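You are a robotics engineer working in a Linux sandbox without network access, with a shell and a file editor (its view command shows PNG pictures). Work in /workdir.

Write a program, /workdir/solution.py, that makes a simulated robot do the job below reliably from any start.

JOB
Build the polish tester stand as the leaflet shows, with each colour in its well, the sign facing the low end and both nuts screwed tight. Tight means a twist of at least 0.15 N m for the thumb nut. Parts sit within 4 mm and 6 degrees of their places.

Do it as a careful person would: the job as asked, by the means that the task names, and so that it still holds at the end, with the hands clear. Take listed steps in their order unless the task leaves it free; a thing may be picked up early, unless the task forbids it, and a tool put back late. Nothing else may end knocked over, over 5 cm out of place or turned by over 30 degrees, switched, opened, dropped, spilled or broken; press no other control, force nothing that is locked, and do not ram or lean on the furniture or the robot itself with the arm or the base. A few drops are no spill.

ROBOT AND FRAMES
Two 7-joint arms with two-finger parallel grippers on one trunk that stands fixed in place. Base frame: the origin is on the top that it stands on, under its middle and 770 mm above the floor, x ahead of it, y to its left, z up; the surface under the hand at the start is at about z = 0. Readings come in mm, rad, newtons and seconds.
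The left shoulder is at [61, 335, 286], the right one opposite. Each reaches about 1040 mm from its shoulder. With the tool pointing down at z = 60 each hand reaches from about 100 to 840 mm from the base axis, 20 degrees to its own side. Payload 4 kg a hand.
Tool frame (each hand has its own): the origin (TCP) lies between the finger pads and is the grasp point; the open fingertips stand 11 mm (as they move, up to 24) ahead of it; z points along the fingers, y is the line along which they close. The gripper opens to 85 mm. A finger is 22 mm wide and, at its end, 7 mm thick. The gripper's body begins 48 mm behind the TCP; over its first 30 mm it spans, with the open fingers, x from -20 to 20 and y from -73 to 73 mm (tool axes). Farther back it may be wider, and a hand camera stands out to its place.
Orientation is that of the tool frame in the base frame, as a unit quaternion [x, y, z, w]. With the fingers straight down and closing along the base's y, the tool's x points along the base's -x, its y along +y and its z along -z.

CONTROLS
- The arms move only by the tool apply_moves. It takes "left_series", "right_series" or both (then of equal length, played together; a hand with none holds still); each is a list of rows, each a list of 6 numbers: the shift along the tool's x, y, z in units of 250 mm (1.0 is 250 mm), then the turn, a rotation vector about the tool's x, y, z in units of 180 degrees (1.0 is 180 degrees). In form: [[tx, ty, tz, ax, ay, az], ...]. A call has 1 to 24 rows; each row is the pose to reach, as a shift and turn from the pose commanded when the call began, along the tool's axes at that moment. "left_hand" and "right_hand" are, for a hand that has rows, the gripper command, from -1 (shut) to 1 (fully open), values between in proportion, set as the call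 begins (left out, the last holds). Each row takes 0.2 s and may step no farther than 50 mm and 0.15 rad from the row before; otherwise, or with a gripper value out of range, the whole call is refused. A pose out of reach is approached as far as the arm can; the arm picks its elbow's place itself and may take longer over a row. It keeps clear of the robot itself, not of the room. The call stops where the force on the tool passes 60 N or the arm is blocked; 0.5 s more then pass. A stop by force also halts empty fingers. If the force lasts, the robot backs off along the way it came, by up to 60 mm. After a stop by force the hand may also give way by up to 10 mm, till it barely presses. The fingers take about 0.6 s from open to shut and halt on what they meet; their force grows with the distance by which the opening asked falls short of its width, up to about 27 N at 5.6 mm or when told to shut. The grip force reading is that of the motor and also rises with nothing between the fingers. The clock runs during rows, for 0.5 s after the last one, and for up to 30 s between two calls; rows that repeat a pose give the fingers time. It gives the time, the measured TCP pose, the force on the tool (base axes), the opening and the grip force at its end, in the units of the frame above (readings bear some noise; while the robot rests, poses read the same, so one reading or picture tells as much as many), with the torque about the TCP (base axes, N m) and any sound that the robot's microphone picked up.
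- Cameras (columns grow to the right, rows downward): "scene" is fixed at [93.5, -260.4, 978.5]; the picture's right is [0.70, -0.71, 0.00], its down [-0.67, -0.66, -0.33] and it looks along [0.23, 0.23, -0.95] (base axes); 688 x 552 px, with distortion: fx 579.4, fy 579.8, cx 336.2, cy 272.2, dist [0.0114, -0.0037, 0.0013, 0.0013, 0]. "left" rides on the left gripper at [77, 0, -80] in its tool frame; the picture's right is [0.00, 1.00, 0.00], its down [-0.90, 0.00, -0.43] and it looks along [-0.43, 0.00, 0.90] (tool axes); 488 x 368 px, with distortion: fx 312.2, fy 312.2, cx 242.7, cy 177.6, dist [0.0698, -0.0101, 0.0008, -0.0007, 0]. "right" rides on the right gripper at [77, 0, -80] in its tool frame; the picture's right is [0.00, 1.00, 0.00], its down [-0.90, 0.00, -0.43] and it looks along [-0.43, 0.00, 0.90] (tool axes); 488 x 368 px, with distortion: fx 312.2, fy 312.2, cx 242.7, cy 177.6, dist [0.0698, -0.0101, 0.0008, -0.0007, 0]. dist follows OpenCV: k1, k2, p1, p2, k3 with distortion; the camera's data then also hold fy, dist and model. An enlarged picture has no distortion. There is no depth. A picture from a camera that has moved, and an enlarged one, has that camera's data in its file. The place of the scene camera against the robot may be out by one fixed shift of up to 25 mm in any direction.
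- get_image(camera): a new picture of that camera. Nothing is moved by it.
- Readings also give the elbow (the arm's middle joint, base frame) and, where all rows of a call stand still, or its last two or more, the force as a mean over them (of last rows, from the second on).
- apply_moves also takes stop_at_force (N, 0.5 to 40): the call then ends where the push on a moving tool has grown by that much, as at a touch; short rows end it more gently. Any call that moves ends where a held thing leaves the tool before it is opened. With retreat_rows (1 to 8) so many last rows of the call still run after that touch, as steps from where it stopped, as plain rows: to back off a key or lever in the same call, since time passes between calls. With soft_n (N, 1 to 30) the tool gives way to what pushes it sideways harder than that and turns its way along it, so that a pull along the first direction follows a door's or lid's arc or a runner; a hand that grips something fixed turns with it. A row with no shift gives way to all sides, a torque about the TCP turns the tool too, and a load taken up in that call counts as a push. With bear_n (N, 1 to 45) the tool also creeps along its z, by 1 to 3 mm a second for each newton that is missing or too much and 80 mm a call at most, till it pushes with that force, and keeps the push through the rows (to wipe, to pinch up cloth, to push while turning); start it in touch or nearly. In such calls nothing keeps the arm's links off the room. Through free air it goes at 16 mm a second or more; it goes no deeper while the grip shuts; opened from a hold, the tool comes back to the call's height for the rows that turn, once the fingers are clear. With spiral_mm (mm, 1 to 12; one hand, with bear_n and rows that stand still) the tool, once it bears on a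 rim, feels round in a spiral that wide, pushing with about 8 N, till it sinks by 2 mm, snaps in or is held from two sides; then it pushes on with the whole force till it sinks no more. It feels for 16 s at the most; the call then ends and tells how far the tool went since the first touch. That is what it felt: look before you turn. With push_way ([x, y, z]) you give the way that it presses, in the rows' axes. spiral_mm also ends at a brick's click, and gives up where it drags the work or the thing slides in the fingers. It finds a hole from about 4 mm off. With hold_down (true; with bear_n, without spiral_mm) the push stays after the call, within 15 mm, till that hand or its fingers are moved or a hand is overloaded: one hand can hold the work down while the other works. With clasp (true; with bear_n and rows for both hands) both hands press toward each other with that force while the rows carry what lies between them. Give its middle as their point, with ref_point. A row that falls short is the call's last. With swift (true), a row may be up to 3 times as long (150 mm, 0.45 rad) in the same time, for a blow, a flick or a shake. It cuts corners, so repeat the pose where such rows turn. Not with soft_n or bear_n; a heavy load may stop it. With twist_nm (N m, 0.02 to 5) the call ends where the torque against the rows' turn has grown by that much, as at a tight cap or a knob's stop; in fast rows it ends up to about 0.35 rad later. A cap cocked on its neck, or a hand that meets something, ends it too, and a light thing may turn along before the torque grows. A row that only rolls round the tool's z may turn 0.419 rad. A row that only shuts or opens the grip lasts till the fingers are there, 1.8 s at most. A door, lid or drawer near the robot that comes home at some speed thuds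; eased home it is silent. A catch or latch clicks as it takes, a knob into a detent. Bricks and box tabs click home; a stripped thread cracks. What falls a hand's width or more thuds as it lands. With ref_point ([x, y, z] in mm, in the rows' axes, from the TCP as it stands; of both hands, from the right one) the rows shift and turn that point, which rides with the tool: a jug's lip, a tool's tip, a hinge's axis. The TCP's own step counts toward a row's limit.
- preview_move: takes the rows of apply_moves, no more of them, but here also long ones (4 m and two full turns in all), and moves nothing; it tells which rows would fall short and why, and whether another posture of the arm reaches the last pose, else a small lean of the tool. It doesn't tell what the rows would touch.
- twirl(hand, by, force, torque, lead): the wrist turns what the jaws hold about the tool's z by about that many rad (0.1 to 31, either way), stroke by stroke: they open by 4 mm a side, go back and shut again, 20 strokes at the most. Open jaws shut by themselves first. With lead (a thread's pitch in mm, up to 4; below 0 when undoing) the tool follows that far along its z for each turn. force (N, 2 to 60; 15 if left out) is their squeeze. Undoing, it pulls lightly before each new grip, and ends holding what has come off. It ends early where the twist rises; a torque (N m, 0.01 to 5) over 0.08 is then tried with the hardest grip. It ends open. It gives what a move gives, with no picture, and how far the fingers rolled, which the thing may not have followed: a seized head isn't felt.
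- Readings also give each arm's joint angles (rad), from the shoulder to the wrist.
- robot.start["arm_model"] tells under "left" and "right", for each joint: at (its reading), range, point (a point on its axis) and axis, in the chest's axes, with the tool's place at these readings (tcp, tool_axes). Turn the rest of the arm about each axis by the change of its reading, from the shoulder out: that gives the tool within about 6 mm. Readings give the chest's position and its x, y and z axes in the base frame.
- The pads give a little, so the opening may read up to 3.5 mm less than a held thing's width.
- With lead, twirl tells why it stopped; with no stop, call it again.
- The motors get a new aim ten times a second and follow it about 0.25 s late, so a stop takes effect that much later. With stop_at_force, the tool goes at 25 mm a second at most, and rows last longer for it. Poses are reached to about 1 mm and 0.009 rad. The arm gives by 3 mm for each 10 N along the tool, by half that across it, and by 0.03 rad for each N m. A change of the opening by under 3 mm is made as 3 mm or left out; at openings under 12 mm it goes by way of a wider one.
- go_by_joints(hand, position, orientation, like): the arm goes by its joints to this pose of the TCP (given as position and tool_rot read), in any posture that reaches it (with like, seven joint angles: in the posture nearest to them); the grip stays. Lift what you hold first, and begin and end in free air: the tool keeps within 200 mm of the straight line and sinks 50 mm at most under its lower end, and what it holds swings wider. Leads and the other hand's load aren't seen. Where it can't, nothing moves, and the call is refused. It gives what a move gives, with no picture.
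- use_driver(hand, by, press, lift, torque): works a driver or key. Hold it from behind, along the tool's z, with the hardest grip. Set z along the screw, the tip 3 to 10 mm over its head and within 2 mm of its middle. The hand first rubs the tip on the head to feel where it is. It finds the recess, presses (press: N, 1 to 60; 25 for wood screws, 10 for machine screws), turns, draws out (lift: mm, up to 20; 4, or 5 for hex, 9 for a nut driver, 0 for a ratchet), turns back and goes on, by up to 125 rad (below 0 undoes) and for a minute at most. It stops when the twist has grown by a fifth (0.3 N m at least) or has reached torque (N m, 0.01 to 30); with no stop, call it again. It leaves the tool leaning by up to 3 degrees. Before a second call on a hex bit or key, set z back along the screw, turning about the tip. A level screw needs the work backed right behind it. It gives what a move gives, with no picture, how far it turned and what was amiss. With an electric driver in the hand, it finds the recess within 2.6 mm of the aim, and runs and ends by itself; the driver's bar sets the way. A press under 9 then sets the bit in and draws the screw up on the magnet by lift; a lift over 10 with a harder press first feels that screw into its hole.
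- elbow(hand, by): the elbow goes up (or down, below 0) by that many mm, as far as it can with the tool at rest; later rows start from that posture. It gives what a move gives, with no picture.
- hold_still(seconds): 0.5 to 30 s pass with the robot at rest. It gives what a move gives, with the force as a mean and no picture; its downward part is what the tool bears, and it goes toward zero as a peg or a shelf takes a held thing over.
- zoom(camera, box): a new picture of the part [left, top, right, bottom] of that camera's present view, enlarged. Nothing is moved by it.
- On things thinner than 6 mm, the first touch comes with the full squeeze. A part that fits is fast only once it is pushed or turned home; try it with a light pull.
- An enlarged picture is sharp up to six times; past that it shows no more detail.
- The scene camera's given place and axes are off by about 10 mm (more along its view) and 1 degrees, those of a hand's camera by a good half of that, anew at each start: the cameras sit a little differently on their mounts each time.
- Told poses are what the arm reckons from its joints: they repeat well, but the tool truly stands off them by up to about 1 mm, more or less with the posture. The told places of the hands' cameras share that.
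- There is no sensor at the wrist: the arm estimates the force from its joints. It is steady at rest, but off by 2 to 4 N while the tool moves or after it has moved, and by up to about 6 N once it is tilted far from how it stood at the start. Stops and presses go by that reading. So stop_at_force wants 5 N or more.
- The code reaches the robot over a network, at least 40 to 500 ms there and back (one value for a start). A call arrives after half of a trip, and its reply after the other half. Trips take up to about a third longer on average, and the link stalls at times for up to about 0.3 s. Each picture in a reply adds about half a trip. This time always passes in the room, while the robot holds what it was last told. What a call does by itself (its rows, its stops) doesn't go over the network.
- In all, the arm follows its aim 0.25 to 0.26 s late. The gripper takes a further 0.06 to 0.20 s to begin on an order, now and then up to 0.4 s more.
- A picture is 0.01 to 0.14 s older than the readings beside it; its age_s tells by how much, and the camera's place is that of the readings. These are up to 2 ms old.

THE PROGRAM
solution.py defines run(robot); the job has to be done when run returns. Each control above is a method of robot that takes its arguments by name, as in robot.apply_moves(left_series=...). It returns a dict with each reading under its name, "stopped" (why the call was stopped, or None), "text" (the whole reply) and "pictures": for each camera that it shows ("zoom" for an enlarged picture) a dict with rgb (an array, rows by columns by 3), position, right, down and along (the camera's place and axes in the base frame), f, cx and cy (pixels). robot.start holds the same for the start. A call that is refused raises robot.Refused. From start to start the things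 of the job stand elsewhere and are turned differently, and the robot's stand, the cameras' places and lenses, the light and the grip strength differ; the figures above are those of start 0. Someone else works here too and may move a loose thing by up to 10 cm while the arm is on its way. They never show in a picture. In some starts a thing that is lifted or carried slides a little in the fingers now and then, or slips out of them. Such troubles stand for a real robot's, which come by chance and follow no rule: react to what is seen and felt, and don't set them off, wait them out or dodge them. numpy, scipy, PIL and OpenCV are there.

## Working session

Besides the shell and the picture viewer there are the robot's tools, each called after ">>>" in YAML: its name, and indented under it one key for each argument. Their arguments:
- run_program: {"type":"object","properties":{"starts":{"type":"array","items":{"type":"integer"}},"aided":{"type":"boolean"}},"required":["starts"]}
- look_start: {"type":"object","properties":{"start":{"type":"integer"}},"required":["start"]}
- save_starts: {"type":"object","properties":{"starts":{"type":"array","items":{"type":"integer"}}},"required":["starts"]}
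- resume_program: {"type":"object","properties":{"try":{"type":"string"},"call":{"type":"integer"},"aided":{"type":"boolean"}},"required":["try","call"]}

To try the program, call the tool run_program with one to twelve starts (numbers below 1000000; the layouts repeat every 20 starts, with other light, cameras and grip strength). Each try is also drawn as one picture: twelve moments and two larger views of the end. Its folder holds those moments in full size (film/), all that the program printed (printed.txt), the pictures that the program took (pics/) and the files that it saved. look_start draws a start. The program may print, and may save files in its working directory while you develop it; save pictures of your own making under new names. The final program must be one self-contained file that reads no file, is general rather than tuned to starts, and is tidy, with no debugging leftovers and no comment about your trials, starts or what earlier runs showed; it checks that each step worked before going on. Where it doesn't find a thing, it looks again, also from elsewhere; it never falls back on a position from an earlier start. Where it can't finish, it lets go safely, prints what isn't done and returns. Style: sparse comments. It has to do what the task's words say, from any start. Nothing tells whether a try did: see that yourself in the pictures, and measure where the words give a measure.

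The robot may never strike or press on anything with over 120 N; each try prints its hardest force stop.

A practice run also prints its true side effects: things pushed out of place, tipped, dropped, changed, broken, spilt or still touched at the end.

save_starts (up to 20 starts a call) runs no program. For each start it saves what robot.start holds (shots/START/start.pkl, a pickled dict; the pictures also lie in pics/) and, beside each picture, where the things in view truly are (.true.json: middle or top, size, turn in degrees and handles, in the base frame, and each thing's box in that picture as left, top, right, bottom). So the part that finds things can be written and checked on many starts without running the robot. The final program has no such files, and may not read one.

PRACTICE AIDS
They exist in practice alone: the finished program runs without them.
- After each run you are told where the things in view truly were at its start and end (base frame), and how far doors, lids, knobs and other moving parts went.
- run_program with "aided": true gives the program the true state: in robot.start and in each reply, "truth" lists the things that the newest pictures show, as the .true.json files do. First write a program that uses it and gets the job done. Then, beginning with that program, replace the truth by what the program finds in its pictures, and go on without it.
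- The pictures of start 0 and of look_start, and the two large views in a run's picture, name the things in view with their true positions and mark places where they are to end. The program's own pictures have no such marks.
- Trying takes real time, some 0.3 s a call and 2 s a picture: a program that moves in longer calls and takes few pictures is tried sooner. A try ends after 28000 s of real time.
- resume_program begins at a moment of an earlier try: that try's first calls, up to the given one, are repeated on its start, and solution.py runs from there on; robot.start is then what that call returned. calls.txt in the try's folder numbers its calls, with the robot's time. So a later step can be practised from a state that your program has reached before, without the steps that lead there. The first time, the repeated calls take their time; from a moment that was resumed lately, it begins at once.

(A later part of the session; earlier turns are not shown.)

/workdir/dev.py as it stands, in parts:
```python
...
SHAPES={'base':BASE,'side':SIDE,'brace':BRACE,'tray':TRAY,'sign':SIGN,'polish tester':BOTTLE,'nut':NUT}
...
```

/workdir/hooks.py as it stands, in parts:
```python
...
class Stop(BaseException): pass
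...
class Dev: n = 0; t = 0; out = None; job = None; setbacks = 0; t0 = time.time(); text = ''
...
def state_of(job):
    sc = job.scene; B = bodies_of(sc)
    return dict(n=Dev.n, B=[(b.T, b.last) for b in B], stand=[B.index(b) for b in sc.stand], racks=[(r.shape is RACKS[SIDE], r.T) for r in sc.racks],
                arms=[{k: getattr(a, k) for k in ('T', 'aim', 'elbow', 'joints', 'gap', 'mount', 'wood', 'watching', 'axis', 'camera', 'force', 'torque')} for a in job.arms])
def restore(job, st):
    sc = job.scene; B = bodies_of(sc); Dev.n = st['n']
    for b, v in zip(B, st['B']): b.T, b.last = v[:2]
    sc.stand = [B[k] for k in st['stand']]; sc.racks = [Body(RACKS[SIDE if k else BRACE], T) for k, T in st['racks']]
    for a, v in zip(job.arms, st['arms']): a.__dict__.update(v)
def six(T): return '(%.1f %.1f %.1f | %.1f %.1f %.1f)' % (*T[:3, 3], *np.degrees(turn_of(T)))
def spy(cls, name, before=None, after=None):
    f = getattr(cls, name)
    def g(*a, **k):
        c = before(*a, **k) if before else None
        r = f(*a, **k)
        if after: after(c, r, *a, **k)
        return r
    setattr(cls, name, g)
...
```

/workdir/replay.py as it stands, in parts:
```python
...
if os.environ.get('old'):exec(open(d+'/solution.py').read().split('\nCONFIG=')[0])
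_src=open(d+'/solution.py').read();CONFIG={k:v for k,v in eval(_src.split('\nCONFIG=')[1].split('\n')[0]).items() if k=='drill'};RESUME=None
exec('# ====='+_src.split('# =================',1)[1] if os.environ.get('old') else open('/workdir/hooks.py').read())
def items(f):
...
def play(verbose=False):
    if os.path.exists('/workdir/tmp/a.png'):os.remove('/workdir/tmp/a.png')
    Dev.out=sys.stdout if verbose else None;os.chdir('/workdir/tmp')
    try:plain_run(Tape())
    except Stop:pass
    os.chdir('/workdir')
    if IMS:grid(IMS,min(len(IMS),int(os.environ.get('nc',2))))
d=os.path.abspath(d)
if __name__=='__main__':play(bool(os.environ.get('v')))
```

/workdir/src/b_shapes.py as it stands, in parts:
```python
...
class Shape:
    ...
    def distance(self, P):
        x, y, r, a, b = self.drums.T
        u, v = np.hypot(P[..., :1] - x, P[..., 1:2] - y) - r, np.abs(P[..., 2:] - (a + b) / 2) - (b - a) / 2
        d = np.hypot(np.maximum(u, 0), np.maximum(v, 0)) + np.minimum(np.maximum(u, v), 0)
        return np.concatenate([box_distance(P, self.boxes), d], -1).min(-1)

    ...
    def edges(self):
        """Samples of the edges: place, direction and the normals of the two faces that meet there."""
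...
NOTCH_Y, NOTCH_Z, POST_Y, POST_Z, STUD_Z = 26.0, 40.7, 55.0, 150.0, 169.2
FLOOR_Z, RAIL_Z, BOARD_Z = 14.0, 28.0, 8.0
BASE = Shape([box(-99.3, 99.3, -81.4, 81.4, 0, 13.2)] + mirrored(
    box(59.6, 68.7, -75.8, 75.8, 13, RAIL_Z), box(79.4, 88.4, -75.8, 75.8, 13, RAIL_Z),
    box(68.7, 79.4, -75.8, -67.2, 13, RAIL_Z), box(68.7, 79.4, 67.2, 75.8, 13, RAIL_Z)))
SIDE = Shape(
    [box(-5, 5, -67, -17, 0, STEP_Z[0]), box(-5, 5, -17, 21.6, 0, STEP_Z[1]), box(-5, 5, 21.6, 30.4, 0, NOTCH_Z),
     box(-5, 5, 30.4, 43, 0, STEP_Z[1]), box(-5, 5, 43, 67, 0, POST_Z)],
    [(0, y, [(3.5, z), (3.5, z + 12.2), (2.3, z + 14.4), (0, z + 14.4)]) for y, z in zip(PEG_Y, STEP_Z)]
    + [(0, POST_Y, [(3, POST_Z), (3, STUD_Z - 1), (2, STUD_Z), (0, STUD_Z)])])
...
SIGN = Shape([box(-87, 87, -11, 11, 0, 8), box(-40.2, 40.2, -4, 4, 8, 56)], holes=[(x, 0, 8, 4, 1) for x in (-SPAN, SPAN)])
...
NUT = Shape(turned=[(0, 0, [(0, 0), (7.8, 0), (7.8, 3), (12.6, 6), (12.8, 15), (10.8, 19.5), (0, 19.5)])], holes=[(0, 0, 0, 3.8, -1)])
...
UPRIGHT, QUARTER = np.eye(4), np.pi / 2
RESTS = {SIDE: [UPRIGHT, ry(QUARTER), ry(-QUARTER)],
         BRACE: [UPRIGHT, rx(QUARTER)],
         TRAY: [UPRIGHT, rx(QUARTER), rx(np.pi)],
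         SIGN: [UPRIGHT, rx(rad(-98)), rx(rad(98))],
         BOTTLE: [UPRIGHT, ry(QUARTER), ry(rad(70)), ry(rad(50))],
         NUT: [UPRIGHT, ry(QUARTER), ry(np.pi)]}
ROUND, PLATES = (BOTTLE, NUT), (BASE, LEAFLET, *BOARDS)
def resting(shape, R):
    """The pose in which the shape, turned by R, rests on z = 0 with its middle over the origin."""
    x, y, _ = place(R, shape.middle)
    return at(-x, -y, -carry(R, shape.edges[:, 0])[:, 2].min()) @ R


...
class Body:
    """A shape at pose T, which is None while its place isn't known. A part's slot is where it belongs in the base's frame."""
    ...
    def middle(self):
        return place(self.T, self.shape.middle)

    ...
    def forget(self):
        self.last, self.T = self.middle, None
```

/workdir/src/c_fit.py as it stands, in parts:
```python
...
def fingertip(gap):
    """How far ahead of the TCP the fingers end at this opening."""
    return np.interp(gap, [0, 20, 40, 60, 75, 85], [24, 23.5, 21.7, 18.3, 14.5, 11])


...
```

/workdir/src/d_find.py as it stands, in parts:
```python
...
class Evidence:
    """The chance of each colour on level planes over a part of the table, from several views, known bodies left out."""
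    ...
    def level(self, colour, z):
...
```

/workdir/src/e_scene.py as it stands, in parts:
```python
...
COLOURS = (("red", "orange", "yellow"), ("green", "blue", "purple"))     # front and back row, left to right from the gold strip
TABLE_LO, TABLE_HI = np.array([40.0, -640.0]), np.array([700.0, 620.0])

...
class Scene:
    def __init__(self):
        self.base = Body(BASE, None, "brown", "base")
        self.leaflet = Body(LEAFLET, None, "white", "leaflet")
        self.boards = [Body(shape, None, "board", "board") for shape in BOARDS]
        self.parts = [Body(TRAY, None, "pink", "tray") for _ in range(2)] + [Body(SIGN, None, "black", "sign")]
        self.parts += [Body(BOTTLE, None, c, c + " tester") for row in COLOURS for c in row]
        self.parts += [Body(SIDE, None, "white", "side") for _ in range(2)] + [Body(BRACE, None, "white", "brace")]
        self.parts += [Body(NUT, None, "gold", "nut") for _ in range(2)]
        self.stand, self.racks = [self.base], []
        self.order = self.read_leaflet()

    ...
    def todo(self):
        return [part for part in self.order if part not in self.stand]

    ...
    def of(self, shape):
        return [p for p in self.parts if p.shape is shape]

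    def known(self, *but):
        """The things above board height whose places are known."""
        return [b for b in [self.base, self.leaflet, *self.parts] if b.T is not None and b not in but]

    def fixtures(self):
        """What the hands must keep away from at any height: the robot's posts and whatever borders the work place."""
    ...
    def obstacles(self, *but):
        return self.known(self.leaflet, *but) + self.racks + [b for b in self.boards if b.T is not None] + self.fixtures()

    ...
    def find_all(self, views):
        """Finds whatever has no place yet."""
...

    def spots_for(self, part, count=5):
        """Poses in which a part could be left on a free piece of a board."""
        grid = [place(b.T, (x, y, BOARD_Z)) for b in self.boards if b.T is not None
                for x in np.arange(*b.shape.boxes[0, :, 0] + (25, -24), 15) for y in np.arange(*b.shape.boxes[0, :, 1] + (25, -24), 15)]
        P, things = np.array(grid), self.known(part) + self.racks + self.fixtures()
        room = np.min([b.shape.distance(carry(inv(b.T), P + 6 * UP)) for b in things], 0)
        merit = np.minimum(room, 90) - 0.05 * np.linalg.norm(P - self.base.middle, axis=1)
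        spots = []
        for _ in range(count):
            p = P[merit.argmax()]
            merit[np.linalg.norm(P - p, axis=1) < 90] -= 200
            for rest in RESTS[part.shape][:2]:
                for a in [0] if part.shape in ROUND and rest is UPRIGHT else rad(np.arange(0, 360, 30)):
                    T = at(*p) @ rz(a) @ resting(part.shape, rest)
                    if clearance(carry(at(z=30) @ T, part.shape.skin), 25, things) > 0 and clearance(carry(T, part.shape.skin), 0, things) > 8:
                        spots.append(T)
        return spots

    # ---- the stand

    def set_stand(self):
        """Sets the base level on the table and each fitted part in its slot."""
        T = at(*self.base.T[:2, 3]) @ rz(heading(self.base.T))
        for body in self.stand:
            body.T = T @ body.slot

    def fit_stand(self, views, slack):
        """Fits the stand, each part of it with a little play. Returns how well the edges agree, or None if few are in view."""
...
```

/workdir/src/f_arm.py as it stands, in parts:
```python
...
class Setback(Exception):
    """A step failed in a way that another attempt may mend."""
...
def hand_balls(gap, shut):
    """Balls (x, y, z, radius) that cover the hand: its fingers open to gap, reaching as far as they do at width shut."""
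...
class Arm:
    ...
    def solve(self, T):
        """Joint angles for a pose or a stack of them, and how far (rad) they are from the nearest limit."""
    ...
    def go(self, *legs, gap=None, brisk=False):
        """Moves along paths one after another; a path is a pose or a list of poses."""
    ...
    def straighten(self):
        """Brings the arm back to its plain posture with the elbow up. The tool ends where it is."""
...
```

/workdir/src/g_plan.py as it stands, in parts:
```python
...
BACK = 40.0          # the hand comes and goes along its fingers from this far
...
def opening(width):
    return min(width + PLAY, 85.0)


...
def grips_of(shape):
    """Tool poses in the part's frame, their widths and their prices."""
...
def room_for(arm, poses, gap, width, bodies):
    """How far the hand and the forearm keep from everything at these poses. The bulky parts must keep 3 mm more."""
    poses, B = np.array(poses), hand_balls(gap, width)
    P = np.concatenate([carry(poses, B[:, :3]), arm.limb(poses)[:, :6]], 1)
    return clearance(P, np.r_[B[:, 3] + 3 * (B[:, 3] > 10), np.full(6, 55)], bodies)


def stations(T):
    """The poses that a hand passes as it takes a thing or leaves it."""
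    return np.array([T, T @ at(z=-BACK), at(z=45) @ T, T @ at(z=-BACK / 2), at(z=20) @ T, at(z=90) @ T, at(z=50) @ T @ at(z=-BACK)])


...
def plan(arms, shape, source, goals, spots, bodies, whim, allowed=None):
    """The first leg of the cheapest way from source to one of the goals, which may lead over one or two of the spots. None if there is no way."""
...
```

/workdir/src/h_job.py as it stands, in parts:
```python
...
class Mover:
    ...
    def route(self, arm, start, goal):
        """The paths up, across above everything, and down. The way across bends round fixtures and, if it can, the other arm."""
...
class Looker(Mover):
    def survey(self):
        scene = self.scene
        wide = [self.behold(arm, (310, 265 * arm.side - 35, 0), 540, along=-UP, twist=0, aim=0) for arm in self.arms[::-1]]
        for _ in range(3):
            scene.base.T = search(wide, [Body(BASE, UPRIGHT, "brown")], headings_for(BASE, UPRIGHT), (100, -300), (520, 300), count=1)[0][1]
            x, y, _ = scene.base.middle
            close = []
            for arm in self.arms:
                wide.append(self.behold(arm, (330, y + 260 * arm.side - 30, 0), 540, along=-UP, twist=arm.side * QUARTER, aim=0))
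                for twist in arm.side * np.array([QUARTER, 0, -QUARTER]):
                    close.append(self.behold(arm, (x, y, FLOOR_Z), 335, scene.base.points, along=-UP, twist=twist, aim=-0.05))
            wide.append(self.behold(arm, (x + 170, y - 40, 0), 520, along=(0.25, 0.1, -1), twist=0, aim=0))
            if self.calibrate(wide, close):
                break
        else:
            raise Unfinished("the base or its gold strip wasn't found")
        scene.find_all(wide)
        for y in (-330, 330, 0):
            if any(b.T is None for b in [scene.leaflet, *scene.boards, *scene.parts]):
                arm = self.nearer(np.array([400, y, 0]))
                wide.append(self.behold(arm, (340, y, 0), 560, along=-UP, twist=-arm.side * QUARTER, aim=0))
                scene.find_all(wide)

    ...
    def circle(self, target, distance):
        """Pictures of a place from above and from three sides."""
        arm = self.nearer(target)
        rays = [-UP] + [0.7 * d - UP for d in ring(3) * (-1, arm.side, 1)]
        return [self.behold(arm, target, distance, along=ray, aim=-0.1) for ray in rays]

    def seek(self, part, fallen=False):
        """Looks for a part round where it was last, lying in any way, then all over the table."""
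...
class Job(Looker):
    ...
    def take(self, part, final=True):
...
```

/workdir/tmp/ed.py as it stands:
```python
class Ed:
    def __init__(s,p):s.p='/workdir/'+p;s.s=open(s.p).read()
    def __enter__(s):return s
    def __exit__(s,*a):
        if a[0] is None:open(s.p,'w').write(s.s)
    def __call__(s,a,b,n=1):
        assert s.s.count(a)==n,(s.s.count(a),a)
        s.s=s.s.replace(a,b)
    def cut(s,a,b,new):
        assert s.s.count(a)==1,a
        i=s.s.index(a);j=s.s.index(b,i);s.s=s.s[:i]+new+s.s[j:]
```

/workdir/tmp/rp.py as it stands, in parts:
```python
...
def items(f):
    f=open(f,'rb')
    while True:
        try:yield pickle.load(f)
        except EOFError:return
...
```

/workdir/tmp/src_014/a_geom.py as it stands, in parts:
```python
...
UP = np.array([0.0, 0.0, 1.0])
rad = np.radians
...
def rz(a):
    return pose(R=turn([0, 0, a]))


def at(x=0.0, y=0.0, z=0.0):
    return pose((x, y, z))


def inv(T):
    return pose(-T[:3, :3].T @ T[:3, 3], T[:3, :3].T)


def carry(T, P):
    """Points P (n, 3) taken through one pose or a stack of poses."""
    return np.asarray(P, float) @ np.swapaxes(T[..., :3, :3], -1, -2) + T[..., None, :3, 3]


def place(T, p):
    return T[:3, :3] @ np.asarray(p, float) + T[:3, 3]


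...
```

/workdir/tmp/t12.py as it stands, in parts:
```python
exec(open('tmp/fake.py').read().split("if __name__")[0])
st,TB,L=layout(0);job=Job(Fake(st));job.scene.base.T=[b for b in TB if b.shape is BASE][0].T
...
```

```bash
cd /workdir; cat > tmp/t61.py <<'E'
import sys;sys.argv=['x','015_start61','85']
exec(open('/workdir/replay.py').read().replace("if __name__=='__main__'","if 0"))
CALLS=[]
def rec(j,p,f):CALLS.append((j,p,f,p.T.copy(),[Body(b.shape,b.T,b.colour,b.name) for b in j.scene.obstacles(p)],j.scene.spots_for(p),j.scene.seat(p)))
spy(Job,'choose',rec)
WANT[:]=[86]
play(True)
print(len(CALLS))
for j,p,f,T,obs,spots,seat in CALLS[-2:]:
    print(six(T),[(b.name,b.middle.round()) for b in obs if np.linalg.norm(b.middle-place(T,SIDE.middle))<200])
    G,W,P=grips_of(SIDE)
    for arm in j.arms:
        for g,w in zip(G,W):
            tool=T@g
            if tool[2,2]<0.03:
                sl=min(arm.solve(x)[1] for x in (tool,tool@at(z=-BACK),at(z=45)@tool));r=room_for(arm,stations(tool),opening(w),w,obs)
                if sl>-0.1 and r>-8:print(arm.hand,w,six(g),'tilt %.0f slack %.2f room %.1f'%(np.degrees(np.arccos(-tool[2,2])),sl,r))
E
OMP_NUM_THREADS=1 python3 tmp/t61.py 2>&1 | tail -60 | cut -c1-400
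```

```text
right 10 (0.0 51.9 128.6 | 110.4 110.4 -29.6) tilt 30 slack 0.38 room 60.0
right 10 (0.0 53.4 128.0 | 119.3 119.3 -15.7) tilt 15 slack 0.70 room 60.0
right 10 (0.0 55.0 127.8 | 127.3 127.3 0.0) tilt 0 slack 0.55 room 60.0
right 10 (0.0 56.6 128.0 | -119.3 -119.3 -15.7) tilt 15 slack 0.18 room 60.0
right 10 (0.0 58.1 128.6 | -110.4 -110.4 -29.6) tilt 30 slack -0.06 room 60.0
right 10 (0.0 58.1 128.6 | -110.4 110.4 29.6) tilt 30 slack -0.06 room 60.0
right 10 (0.0 56.6 128.0 | -119.3 119.3 15.7) tilt 15 slack 0.18 room 60.0
right 10 (0.0 55.0 127.8 | 127.3 -127.3 0.0) tilt 0 slack 0.03 room 60.0
right 10 (0.0 53.4 128.0 | 119.3 -119.3 15.7) tilt 15 slack -0.04 room 60.0
right 10 (0.0 51.9 128.6 | 110.4 -110.4 29.6) tilt 30 slack -0.07 room 60.0
right 10 (0.0 50.6 129.6 | 100.8 -100.8 41.8) tilt 45 slack -0.07 room 21.6
right 10 (0.0 55.5 134.5 | 100.8 100.8 -41.8) tilt 45 slack 0.01 room 16.6
right 10 (0.0 55.4 134.6 | 110.4 110.4 -29.6) tilt 30 slack 0.36 room 60.0
right 10 (0.0 55.2 134.7 | 119.3 119.3 -15.7) tilt 15 slack 0.70 room 60.0
right 10 (0.0 55.0 134.8 | 127.3 127.3 0.0) tilt 0 slack 0.55 room 60.0
right 10 (0.0 54.8 134.7 | -119.3 -119.3 -15.7) tilt 15 slack 0.20 room 60.0
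right 10 (0.0 54.6 134.6 | -110.4 -110.4 -29.6) tilt 30 slack -0.06 room 60.0
right 10 (0.0 54.6 134.6 | -110.4 110.4 29.6) tilt 30 slack -0.06 room 60.0
right 10 (0.0 54.8 134.7 | -119.3 119.3 15.7) tilt 15 slack 0.20 room 60.0
right 10 (0.0 55.0 134.8 | 127.3 -127.3 0.0) tilt 0 slack 0.03 room 60.0
right 10 (0.0 55.2 134.7 | 119.3 -119.3 15.7) tilt 15 slack -0.04 room 60.0
right 10 (0.0 55.4 134.6 | 110.4 -110.4 29.6) tilt 30 slack -0.07 room 60.0
right 10 (0.0 55.5 134.5 | 100.8 -100.8 41.8) tilt 45 slack -0.07 room 16.6
right 10 (0.0 59.8 138.8 | 100.8 100.8 -41.8) tilt 45 slack -0.01 room 12.3
right 10 (0.0 58.4 139.8 | 110.4 110.4 -29.6) tilt 30 slack 0.34 room 60.0
right 10 (0.0 56.7 140.5 | 119.3 119.3 -15.7) tilt 15 slack 0.68 room 60.0
right 10 (0.0 55.0 140.8 | 127.3 127.3 0.0) tilt 0 slack 0.55 room 60.0
right 10 (0.0 53.3 140.5 | -119.3 -119.3 -15.7) tilt 15 slack 0.22 room 60.0
right 10 (0.0 51.6 139.8 | -110.4 -110.4 -29.6) tilt 30 slack -0.05 room 60.0
right 10 (0.0 51.6 139.8 | -110.4 110.4 29.6) tilt 30 slack -0.05 room 60.0
right 10 (0.0 53.3 140.5 | -119.3 119.3 15.7) tilt 15 slack 0.19 room 60.0
right 10 (0.0 55.0 140.8 | 127.3 -127.3 0.0) tilt 0 slack 0.03 room 60.0
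right 10 (0.0 56.7 140.5 | 119.3 -119.3 15.7) tilt 15 slack -0.04 room 60.0
right 10 (0.0 58.4 139.8 | 110.4 -110.4 29.6) tilt 30 slack -0.07 room 60.0
right 10 (0.0 59.8 138.8 | 100.8 -100.8 41.8) tilt 45 slack -0.07 room 12.3
right 24 (-17.4 55.0 110.1 | 0.0 120.0 0.0) tilt 60 slack 0.60 room 2.2
right 24 (-14.2 55.0 114.2 | 0.0 135.0 0.0) tilt 45 slack 0.55 room 27.2
right 24 (-10.1 55.0 117.4 | 0.0 150.0 0.0) tilt 30 slack 0.53 room 55.5
right 24 (-5.2 55.0 119.5 | 0.0 165.0 0.0) tilt 15 slack 0.51 room 60.0
right 24 (5.2 55.0 119.5 | -0.0 -165.0 -0.0) tilt 15 slack 0.61 room 47.3
right 24 (5.2 55.0 119.5 | 178.5 0.0 -23.5) tilt 15 slack 0.61 room 17.5
right 24 (-5.2 55.0 119.5 | 178.5 -0.0 23.5) tilt 15 slack 0.51 room 60.0
right 24 (-10.1 55.0 117.4 | 173.9 -0.0 46.6) tilt 30 slack 0.53 room 60.0
right 24 (-14.2 55.0 114.2 | 166.3 -0.0 68.9) tilt 45 slack 0.36 room 48.7
right 24 (-17.4 55.0 110.1 | 155.9 -0.0 90.0) tilt 60 slack 0.16 room 20.6
right 24 (-19.5 55.0 105.2 | 142.8 -0.0 109.6) tilt 75 slack 0.03 room -6.6
right 24 (-25.2 55.0 106.8 | 0.0 105.0 0.0) tilt 75 slack 0.48 room -3.1
right 24 (-22.6 55.0 113.1 | 0.0 120.0 0.0) tilt 60 slack 0.60 room 8.2
right 24 (-18.5 55.0 118.5 | 0.0 135.0 0.0) tilt 45 slack 0.56 room 32.9
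right 24 (-13.1 55.0 122.6 | 0.0 150.0 0.0) tilt 30 slack 0.53 room 60.0
right 24 (-6.8 55.0 125.2 | 0.0 165.0 0.0) tilt 15 slack 0.52 room 60.0
right 24 (0.0 55.0 126.1 | 0.0 180.0 0.0) tilt 0 slack 0.55 room 60.0
right 24 (6.8 55.0 125.2 | -0.0 -165.0 -0.0) tilt 15 slack 0.61 room 47.2
right 24 (6.8 55.0 125.2 | 178.5 0.0 -23.5) tilt 15 slack 0.61 room 15.9
right 24 (0.0 55.0 126.1 | 180.0 -0.0 0.0) tilt 0 slack 0.55 room 60.0
right 24 (-6.8 55.0 125.2 | 178.5 -0.0 23.5) tilt 15 slack 0.52 room 60.0
right 24 (-13.1 55.0 122.6 | 173.9 -0.0 46.6) tilt 30 slack 0.53 room 60.0
right 24 (-18.5 55.0 118.5 | 166.3 -0.0 68.9) tilt 45 slack 0.37 room 53.3
right 24 (-22.6 55.0 113.1 | 155.9 -0.0 90.0) tilt 60 slack 0.17 room 25.1
right 24 (-25.2 55.0 106.8 | 142.8 -0.0 109.6) tilt 75 slack 0.04 room -1.1
```

```bash
cd /workdir; sed -i "s/if k=='drill'/if k=='drop'/" replay.py; OMP_NUM_THREADS=1 python3 tmp/t61.py 2>&1 | tail -50 | cut -c1-400
```

```text
right 24 (18.5 55.0 81.5 | 0.0 -45.0 -0.0) tilt 46 slack 0.59 room -4.3
right 24 (18.5 55.0 81.5 | 68.9 -0.0 -166.3) tilt 46 slack 0.59 room -4.3
right 24 (22.6 55.0 86.9 | 90.0 -0.0 -155.9) tilt 32 slack 0.73 room 1.5
right 24 (25.2 55.0 93.2 | 109.6 -0.0 -142.8) tilt 19 slack 0.82 room 3.9
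right 24 (26.1 55.0 100.0 | 127.3 0.0 -127.3) tilt 12 slack 0.79 room 6.0
right 24 (25.2 55.0 106.8 | 142.8 0.0 -109.6) tilt 19 slack 0.80 room 1.7
right 24 (22.6 55.0 113.1 | 155.9 0.0 -90.0) tilt 32 slack 0.69 room 1.5
right 24 (18.5 55.0 118.5 | 166.3 0.0 -68.9) tilt 46 slack 0.54 room -1.0
right 24 (13.1 55.0 122.6 | 173.9 0.0 -46.6) tilt 61 slack 0.36 room -3.5
(500.0 -390.8 19.0 | -72.9 -62.1 -57.8) [('red tester', array([ 400., -322.,   44.])), ('orange tester', array([ 458., -280.,   23.])), ('yellow tester', array([ 363., -237.,   44.])), ('green tester', array([ 495., -266.,   44.])), ('side', array([ 386., -168.,   99.])), (None, array([ 406., -380.,   14.])), (None, array([ 406., -435.,   13.])), ('board', array([ 366., -340.,    3.]))]
left 24 (14.2 55.0 114.2 | -0.0 -135.0 -0.0) tilt 47 slack 0.58 room -6.2
left 24 (17.4 55.0 110.1 | -0.0 -120.0 -0.0) tilt 32 slack 0.30 room -4.6
left 24 (17.4 55.0 110.1 | 155.9 0.0 -90.0) tilt 32 slack 0.30 room -4.6
left 24 (14.2 55.0 114.2 | 166.3 0.0 -68.9) tilt 47 slack 0.58 room -6.2
left 24 (10.1 55.0 117.4 | 173.9 0.0 -46.6) tilt 61 slack 0.62 room -7.5
left 24 (18.5 55.0 118.5 | -0.0 -135.0 -0.0) tilt 47 slack 0.58 room -2.1
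left 24 (22.6 55.0 113.1 | -0.0 -120.0 -0.0) tilt 32 slack 0.31 room 0.4
left 24 (22.6 55.0 113.1 | 155.9 0.0 -90.0) tilt 32 slack 0.31 room 0.4
left 24 (18.5 55.0 118.5 | 166.3 0.0 -68.9) tilt 47 slack 0.58 room -2.1
left 24 (13.1 55.0 122.6 | 173.9 0.0 -46.6) tilt 61 slack 0.63 room -4.6
right 24 (14.2 55.0 114.2 | -0.0 -135.0 -0.0) tilt 47 slack 0.55 room -6.2
right 24 (17.4 55.0 110.1 | -0.0 -120.0 -0.0) tilt 32 slack 0.70 room -4.6
right 24 (19.5 55.0 105.2 | -0.0 -105.0 -0.0) tilt 19 slack 0.82 room -2.8
right 24 (20.1 55.0 100.0 | -0.0 -90.0 -0.0) tilt 12 slack 0.78 room -0.9
right 24 (19.5 55.0 94.8 | 0.0 -75.0 -0.0) tilt 19 slack 0.80 room -2.7
right 24 (17.4 55.0 89.9 | 0.0 -60.0 -0.0) tilt 32 slack 0.75 room -4.6
right 24 (14.2 55.0 85.8 | 0.0 -45.0 -0.0) tilt 46 slack 0.61 room -6.2
right 24 (14.2 55.0 85.8 | 68.9 -0.0 -166.3) tilt 46 slack 0.61 room -6.2
right 24 (17.4 55.0 89.9 | 90.0 -0.0 -155.9) tilt 32 slack 0.75 room -4.6
right 24 (19.5 55.0 94.8 | 109.6 -0.0 -142.8) tilt 19 slack 0.80 room -2.7
right 24 (20.1 55.0 100.0 | 127.3 0.0 -127.3) tilt 12 slack 0.78 room -0.9
right 24 (19.5 55.0 105.2 | 142.8 0.0 -109.6) tilt 19 slack 0.82 room -2.8
right 24 (17.4 55.0 110.1 | 155.9 0.0 -90.0) tilt 32 slack 0.70 room -4.6
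right 24 (14.2 55.0 114.2 | 166.3 0.0 -68.9) tilt 47 slack 0.55 room -6.2
right 24 (10.1 55.0 117.4 | 173.9 0.0 -46.6) tilt 61 slack 0.37 room -7.5
right 24 (18.5 55.0 118.5 | -0.0 -135.0 -0.0) tilt 47 slack 0.53 room -2.1
right 24 (22.6 55.0 113.1 | -0.0 -120.0 -0.0) tilt 32 slack 0.69 room 0.4
right 24 (25.2 55.0 106.8 | -0.0 -105.0 -0.0) tilt 19 slack 0.81 room 0.8
right 24 (26.1 55.0 100.0 | -0.0 -90.0 -0.0) tilt 12 slack 0.79 room 5.0
right 24 (25.2 55.0 93.2 | 0.0 -75.0 -0.0) tilt 19 slack 0.82 room 2.9
right 24 (22.6 55.0 86.9 | 0.0 -60.0 -0.0) tilt 32 slack 0.74 room 0.5
right 24 (18.5 55.0 81.5 | 0.0 -45.0 -0.0) tilt 46 slack 0.60 room -3.7
right 24 (18.5 55.0 81.5 | 68.9 -0.0 -166.3) tilt 46 slack 0.60 room -3.7
right 24 (22.6 55.0 86.9 | 90.0 -0.0 -155.9) tilt 32 slack 0.74 room 0.5
right 24 (25.2 55.0 93.2 | 109.6 -0.0 -142.8) tilt 19 slack 0.82 room 2.9
right 24 (26.1 55.0 100.0 | 127.3 0.0 -127.3) tilt 12 slack 0.79 room 5.0
right 24 (25.2 55.0 106.8 | 142.8 0.0 -109.6) tilt 19 slack 0.81 room 0.8
right 24 (22.6 55.0 113.1 | 155.9 0.0 -90.0) tilt 32 slack 0.69 room 0.4
right 24 (18.5 55.0 118.5 | 166.3 0.0 -68.9) tilt 47 slack 0.53 room -2.1
right 24 (13.1 55.0 122.6 | 173.9 0.0 -46.6) tilt 61 slack 0.36 room -4.6
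```

```bash
cd /workdir; cp -r src tmp/src_015; python3 - <<'E'
exec(open('tmp/ed.py').read())
with Ed('src/h_job.py') as r:
    r('''        up, across, down = route
        if arm.is_cramped:
            if len(up) > 1:
                arm.go(up)
            arm.straighten()
            up = up[-1:]
''','''        up, across, down = route
        if arm.is_cramped:
            if len(up) > 1:
                arm.go(up)
            arm.straighten()
            up, across, down = self.route(arm, arm.T, down[-1])
''')
    r('''    fallen = None
''','''    fallen = hemmed = None
''')
    r('''            part.forget()
            raise Setback("there is no way to take it")
''','''            self.hemmed = part
            raise Setback("there is no way to take it")
''')
    r('''        elif part.T is None:
            return self.seek(part)
''','''        elif self.hemmed:
            hemmed, self.hemmed = self.hemmed, None
            neighbour = scene.neighbour(hemmed) if self.setbacks % 2 == 0 else None
            return self.take(neighbour, final=False) if neighbour else hemmed.forget()
        elif part.T is None:
            return self.seek(part)
''')
with Ed('src/e_scene.py') as r:
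    r('''            for rest in RESTS[part.shape][:2]:
''','''            for rest in RESTS[part.shape][:3 if part.shape in (SIDE, SIGN) else 2]:
''')
    r('''    def verify(self, part, views):
''','''    def neighbour(self, part):
        """The loose part nearest to one, if it is close enough to keep a hand from it."""
        gaps = {p: p.shape.distance(carry(inv(p.T), part.points)).min() for p in self.todo() if p is not part and p.T is not None}
        return min((p for p in gaps if gaps[p] < 50), key=gaps.get, default=None)

    def verify(self, part, views):
''')
with Ed('src/g_plan.py') as r:
    r('''HOLDS = {SIDE: [((0, POST_Y, 134), X, 10, [30, 23, 17], 0), ((0, 0, 54), X, 10, [8], 0.8), ((0, POST_Y, 100), Y, 24, [3, -3], 1.5)],
''','''HOLDS = {SIDE: [((0, POST_Y, 134), X, 10, [30, 23, 17], 0), ((0, 0, 54), X, 10, [8], 0.8),
                ((0, POST_Y, 90), Y, 24, [2, -2, -5], 1.5), ((0, POST_Y, 120), Y, 24, [2, -3.5], 2.0)],
''')
    r('''        shut, wide = hand_balls(width + 1.6, width), hand_balls(opening(width), width)
''','''        shut, wide = hand_balls(width + 1.6, width), hand_balls(opening(width), width)
        pad = np.array([(x - 10.5, 0, fingertip(width) - z - 0.5) for x in range(22) for z in range(36)])
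''')
    r('''                    if all((shape.distance(carry(G @ at(z=-back), B[:, :3])) - B[:, 3]).min() > 0.3
                           for B, back in ((shut, 0), (wide, 0), (wide, 15))):
''','''                    free = all((shape.distance(carry(G @ at(z=-back), B[:, :3])) - B[:, 3]).min() > 0.3
                               for B, back in ((shut, 0), (wide, 0), (wide, 15)))
                    if free and np.sum(shape.distance(carry(G, pad)) < 0) > 40:
''')
E
cat > tmp/tg.py <<'E'
exec(open('dev.py').read())
for n,S in SHAPES.items():
    if S is BASE:continue
    G,W,P=grips_of(S);print(n,len(G),Counter(W))
E
python3 tmp/tg.py; OMP_NUM_THREADS=1 python3 - <<'E'
import re
s=open('/workdir/tmp/t61.py').read()
s=s[:s.index('for j,p,f,T')]+'''
for j,p,f,T,obs,spots,seat in CALLS[-2:]:
    t=time.time();l=plan(j.arms,SIDE,T,[seat],spots,obs,j.whim);print(l and (l.arm.hand,l.width,six(l.G),six(l.end),l.price),time.time()-t,len(spots))
'''
open('/workdir/tmp/t61.py','w').write(s)
E
OMP_NUM_THREADS=1 python3 tmp/t61.py 2>&1 | tail -8 | cut -c1-300
```

```text
side 262 Counter({np.int64(24): 158, np.int64(10): 104})
brace 86 Counter({np.int64(8): 86})
tray 196 Counter({np.int64(44): 196})
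sign 114 Counter({np.float64(80.4): 90, np.float64(8.0): 24})
polish tester 168 Counter({np.int64(31): 96, np.int64(18): 72})
nut 144 Counter({np.float64(25.5): 144})
[85 240s] SETBACK Setback: there is no way to take it
[85 240s] forget orange tester
side: there is no way to take it
[85 240s] SETBACK Setback: there is no way to take it
[85 240s] plan green tester right w18 (-3.0 0.0 69.2 | 0.0 165.0 0.0) tilts [15. 15.] False 1.36
9
None 0.16888833045959473 5
('right', np.int64(10), '(0.0 55.0 140.8 | 127.3 -127.3 0.0)', '(375.5 -139.2 85.8 | 0.1 0.1 93.1)', np.float64(1.6339350204771874)) 0.03626370429992676 33
```

```bash
cd /workdir; sed -i 's/CALLS\[-2:\]/[c for c in CALLS if c[1].shape is SIDE and abs(c[3][2,2])<.5]/' tmp/t61.py; OMP_NUM_THREADS=1 python3 tmp/t61.py 2>&1 | tail -22 | cut -c1-300
```

```text
[71 193s] DROP side [ 414.9 -413.1  300.7]
[73 196s] forget side
[74 198s] grip 24 -> 24.1
side: it slipped out of the fingers
[74 198s] SETBACK Slip: it slipped out of the fingers
[82 208s] locate side (array([ 495.8, -305.6,   18. ]), '-0.01')
[82 208s] rediscover side (array([ 496.1, -305.6,   19.4]), '(500.6 -390.1 19.5 | -72.6 -61.9 -58.0)') 25 s
[82 208s] plan side left w24 (23.1 55.0 133.3 | 155.9 0.0 -90.0) tilts [32. 60.] False 8.18
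[85 240s] forget orange tester
[85 240s] locate orange tester (array([ 458.4, -279.5,   23.2]), '0.00')
side: there is no way to take it
[85 240s] SETBACK Setback: there is no way to take it
side: there is no way to take it
[85 240s] SETBACK Setback: there is no way to take it
[85 240s] forget orange tester
side: there is no way to take it
[85 240s] SETBACK Setback: there is no way to take it
[85 240s] plan green tester right w18 (-3.0 0.0 69.2 | 0.0 165.0 0.0) tilts [15. 15.] False 1.36
9
('left', np.int64(24), '(23.1 55.0 133.3 | -0.0 -120.0 -0.0)', '(435.4 89.0 6.7 | -0.0 -0.0 -150.0)', np.float64(10.754318625580826)) 0.18926167488098145 3
None 0.19087672233581543 3
None 0.1681199073791504 5
```

```bash
cd /workdir; ls runs/015_start61/ runs/015_start61/film | head -40; python3 - <<'E'
import cv2,numpy as np,glob
ims=[cv2.imread(sorted(glob.glob('/workdir/shots/%d/pics/*scene.png'%s))[0]) for s in (1,3,6,12)]
cv2.imwrite('/workdir/tmp/a.png',np.vstack([np.hstack(ims[:2]),np.hstack(ims[2:])]))
E
```

```text
runs/015_start61/:
calls.txt
film
film.png
log.txt
pics
printed.txt
rec.pkl
solution.py
states.pkl

runs/015_start61/film:
00_0s.png
01_48s.png
02_65s.png
03_88s.png
04_99s.png
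05_132s.png
06_152s.png
07_186s.png
08_208s.png
09_284s.png
10_336s.png
11_386s.png
```

View /workdir/tmp/a.png

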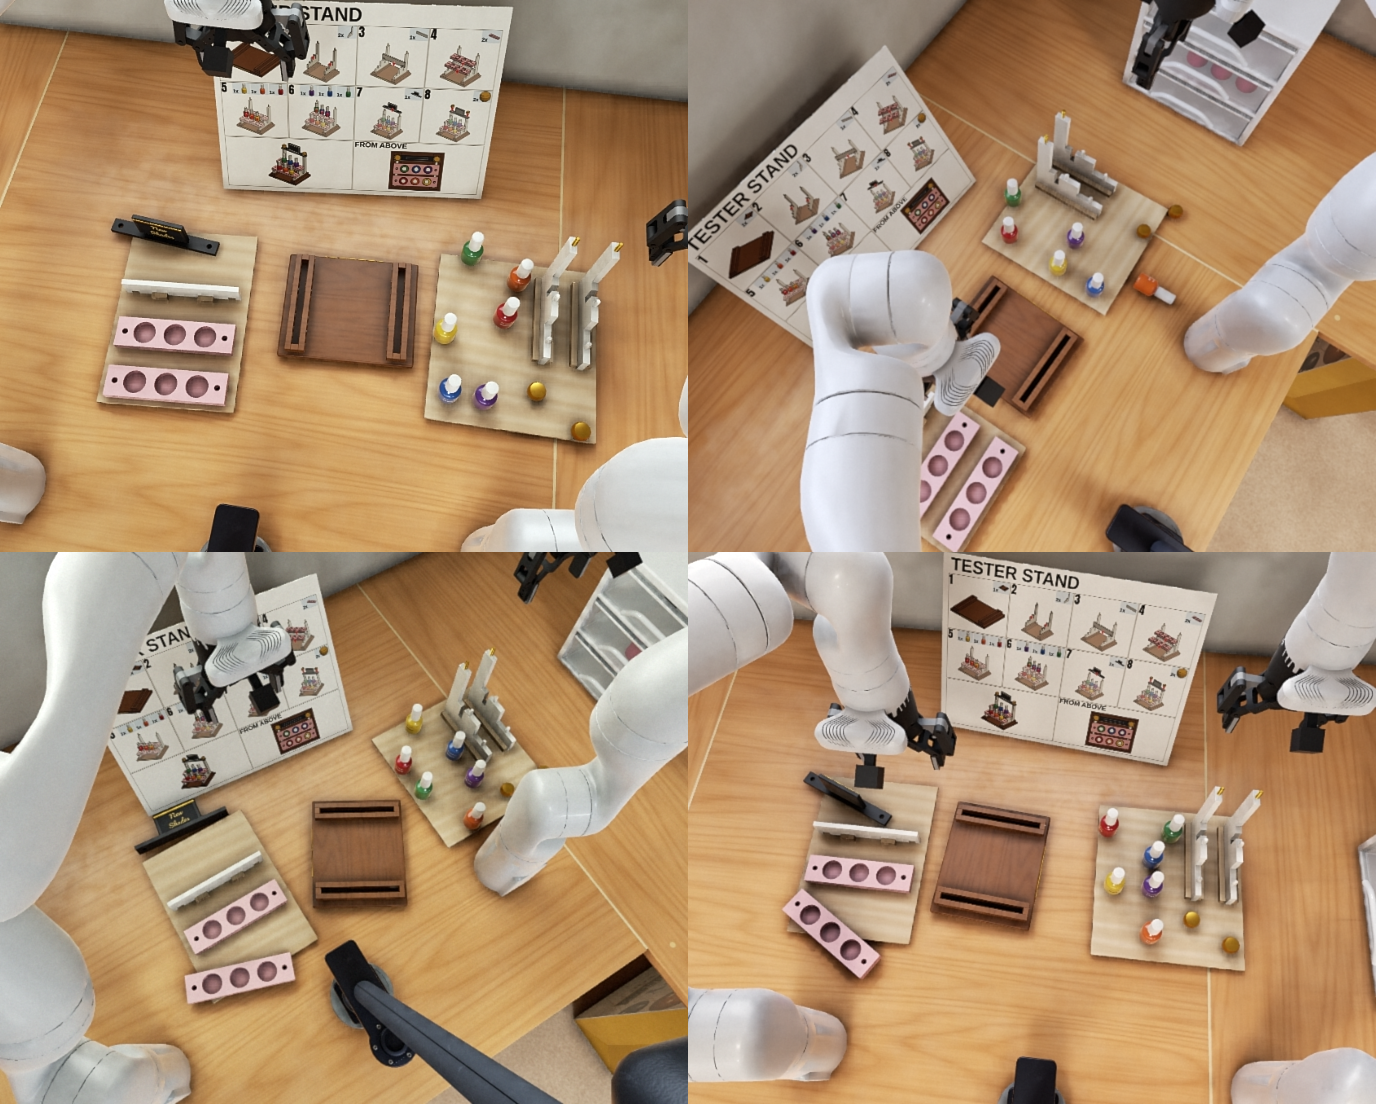

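```bash
cd /workdir; python3 - <<'E'
exec(open('tmp/ed.py').read())
with Ed('src/e_scene.py') as r:
    r.cut('''    def spots_for(self, part, count=5):''','''    # ---- the stand
''','''    def map_table(self, views):
        """Notes how far each cell of the table is from anything that the pictures don't show as bare wood."""
        bare = Evidence(views, TABLE_LO, TABLE_HI, CELL, self.known()).level("wood", 0) > 0.4
        self.bare = CELL * cv2.distanceTransform(np.pad(bare.astype(np.uint8), 1), cv2.DIST_L2, 3)[1:-1, 1:-1]

    def spots_for(self, part):
        """Poses in which a part could be left on a free piece of a board or of the table, the best first."""
        P = np.dstack([TABLE_LO + CELL * np.indices(self.bare.shape)[::-1].transpose(1, 2, 0), 0 * self.bare])
        gaps = lambda bodies, z: np.min([b.shape.distance(carry(inv(b.T), P + z * UP)) for b in bodies if b.T is not None] + [0 * self.bare + 70], 0)
        things, off_board = self.known(part) + self.racks + self.fixtures(), gaps(self.boards, BOARD_Z / 2)
        room, spots = np.minimum(gaps(things, 14), gaps(things, 45)), []
        levels = {BOARD_Z: np.where(off_board < -3, room, 0), 0.0: np.min([room, off_board + 15, self.bare - 10], 0)}
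        for rest in RESTS[part.shape][:3 if part.shape in (SIDE, SIGN) else 2]:
            turns = [0] if part.shape in ROUND and rest is UPRIGHT else rad(np.arange(0, 360, 30))
            for T in [rz(a) @ resting(part.shape, rest) for a in turns]:
                footprint = np.zeros((25, 25), np.uint8)
                footprint[tuple(np.rint(carry(T, part.shape.edges[:, 0])[:, 1::-1].T / CELL).astype(int) + 12)] = 1
                fits = np.array([cv2.erode(level.astype(np.float32), footprint) for level in levels.values()])
                merit = np.where(fits.max(0) > 20, fits.max(0) - 0.08 * np.linalg.norm(P - self.base.middle, axis=2), -np.inf)
                for _ in range(3 if len(turns) > 1 else 7):
                    cell = np.unravel_index(merit.argmax(), merit.shape)
                    if np.isfinite(merit[cell]):
                        spots.append((merit[cell] + 100 * (rest is UPRIGHT), at(*P[cell][:2], list(levels)[fits[:, *cell].argmax()]) @ T))
                    merit[np.linalg.norm(P - P[cell], axis=2) < 130] = -np.inf
        return [T for _, T in sorted(spots, key=lambda spot: -spot[0])]

''')
    r('fits[:, *cell].argmax()','fits[:, cell[0], cell[1]].argmax()')
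    r('''TABLE_LO, TABLE_HI = np.array([40.0, -640.0]), np.array([700.0, 620.0])''','''TABLE_LO, TABLE_HI, CELL = np.array([40.0, -640.0]), np.array([700.0, 620.0]), 10.0''')
    r('''        self.stand, self.racks = [self.base], []
''','''        self.stand, self.racks, self.bare = [self.base], [], None
''')
with Ed('src/h_job.py') as r:
    r('''                scene.find_all(wide)

    def calibrate''','''                scene.find_all(wide)
        scene.map_table(wide)

    def calibrate''')
with Ed('hooks.py') as r:
    r("return dict(n=Dev.n, B=","return dict(n=Dev.n, bare=sc.bare, B=")
    r("Dev.n = st['n']\n","Dev.n = st['n']; sc.bare = st.get('bare', np.zeros((127, 67), np.float32))\n")
with Ed('tmp/fake.py') as r:
    r("    used=[]\n","    used=[];sc.bare=np.full((127,67),60,np.float32);sc.bare[:,:8]=0;sc.bare[:,56:]=0\n")
E
cat > tmp/t62.py <<'E'
import sys
exec(open('/workdir/replay.py').read().replace("if __name__=='__main__'","if 0"))
def mapped(c,r,s,v):
    im=cv2.cvtColor(np.clip(s.bare*3,0,255).astype(np.uint8),cv2.COLOR_GRAY2BGR);k=5;im=cv2.resize(im,None,fx=k,fy=k,interpolation=0)
    def dr(P,col):
        for p in P:cv2.circle(im,tuple(((p[:2]-TABLE_LO)/CELL*k+k/2).astype(int)),1,col,-1)
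    for b in s.known()+s.boards:dr(b.points,(0,255,0))
    t=time.time()
    for p,col in((s.of(SIDE)[0],(0,0,255)),(s.of(NUT)[0],(255,100,0))):
        S=s.spots_for(p);print(len(S),time.time()-t)
        for T in S[:7]:dr(carry(T,p.shape.edges[:,0]),col)
    cv2.imwrite('/workdir/tmp/m_%s.png'%os.path.basename(d),im);raise Stop()
spy(Scene,'map_table',None,mapped)
play()
E
for d in 014_start53 014_start59 014_start60 015_start62; do OMP_NUM_THREADS=1 python3 tmp/t62.py $d & done; wait; python3 - <<'E'
import cv2,glob,numpy as np
cv2.imwrite('/workdir/tmp/a.png',np.hstack([cv2.imread(f) for f in sorted(glob.glob('/workdir/tmp/m_01*.png'))]))
E
```

```text
diverged at 2 apply_moves zoom
diverged at 4 apply_moves zoom
diverged at 3 apply_moves zoom
50 0.1185903549194336
43 0.24643564224243164
```

View /workdir/tmp/a.png

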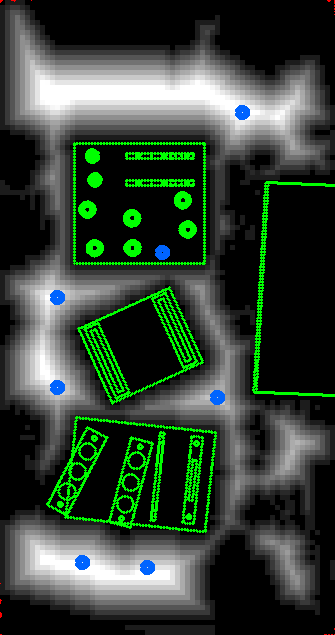

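```bash
cd /workdir; python3 - <<'E'
exec(open('tmp/ed.py').read())
with Ed('src/e_scene.py') as r:
    r('''        bare = Evidence(views, TABLE_LO, TABLE_HI, CELL, self.known()).level("wood", 0) > 0.4
''','''        evidence = Evidence(views, TABLE_LO, TABLE_HI, CELL, self.known())
        bare = evidence.level("wood", 0) + evidence.level("board", 0) > 0.6
''')
    r('''                footprint = np.zeros((25, 25), np.uint8)
                footprint[tuple(np.rint(carry(T, part.shape.edges[:, 0])[:, 1::-1].T / CELL).astype(int) + 12)] = 1
                fits = np.array([cv2.erode(level.astype(np.float32), footprint) for level in levels.values()])
''','''                outline = cv2.convexHull(np.rint(carry(T, part.shape.edges[:, 0])[:, :2] / CELL + 12).astype(np.int32))
                footprint = cv2.fillConvexPoly(np.zeros((25, 25), np.uint8), outline, 1)
                fits = np.array([cv2.erode(level.astype(np.float32), footprint, borderValue=0) for level in levels.values()])
''')
E
rm tmp/m_01*; for d in 015_start64 015_start67 015_start62; do OMP_NUM_THREADS=1 python3 tmp/t62.py $d & done; wait; python3 - <<'E'
import cv2,glob,numpy as np
cv2.imwrite('/workdir/tmp/a.png',np.hstack([cv2.imread(f) for f in sorted(glob.glob('/workdir/tmp/m_01*.png'))]))
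E
```

```text
48 0.24654650688171387
43 0.5473060607910156
36 0.16235113143920898
43 0.3070375919342041
47 0.13018226623535156
43 0.25619006156921387
```

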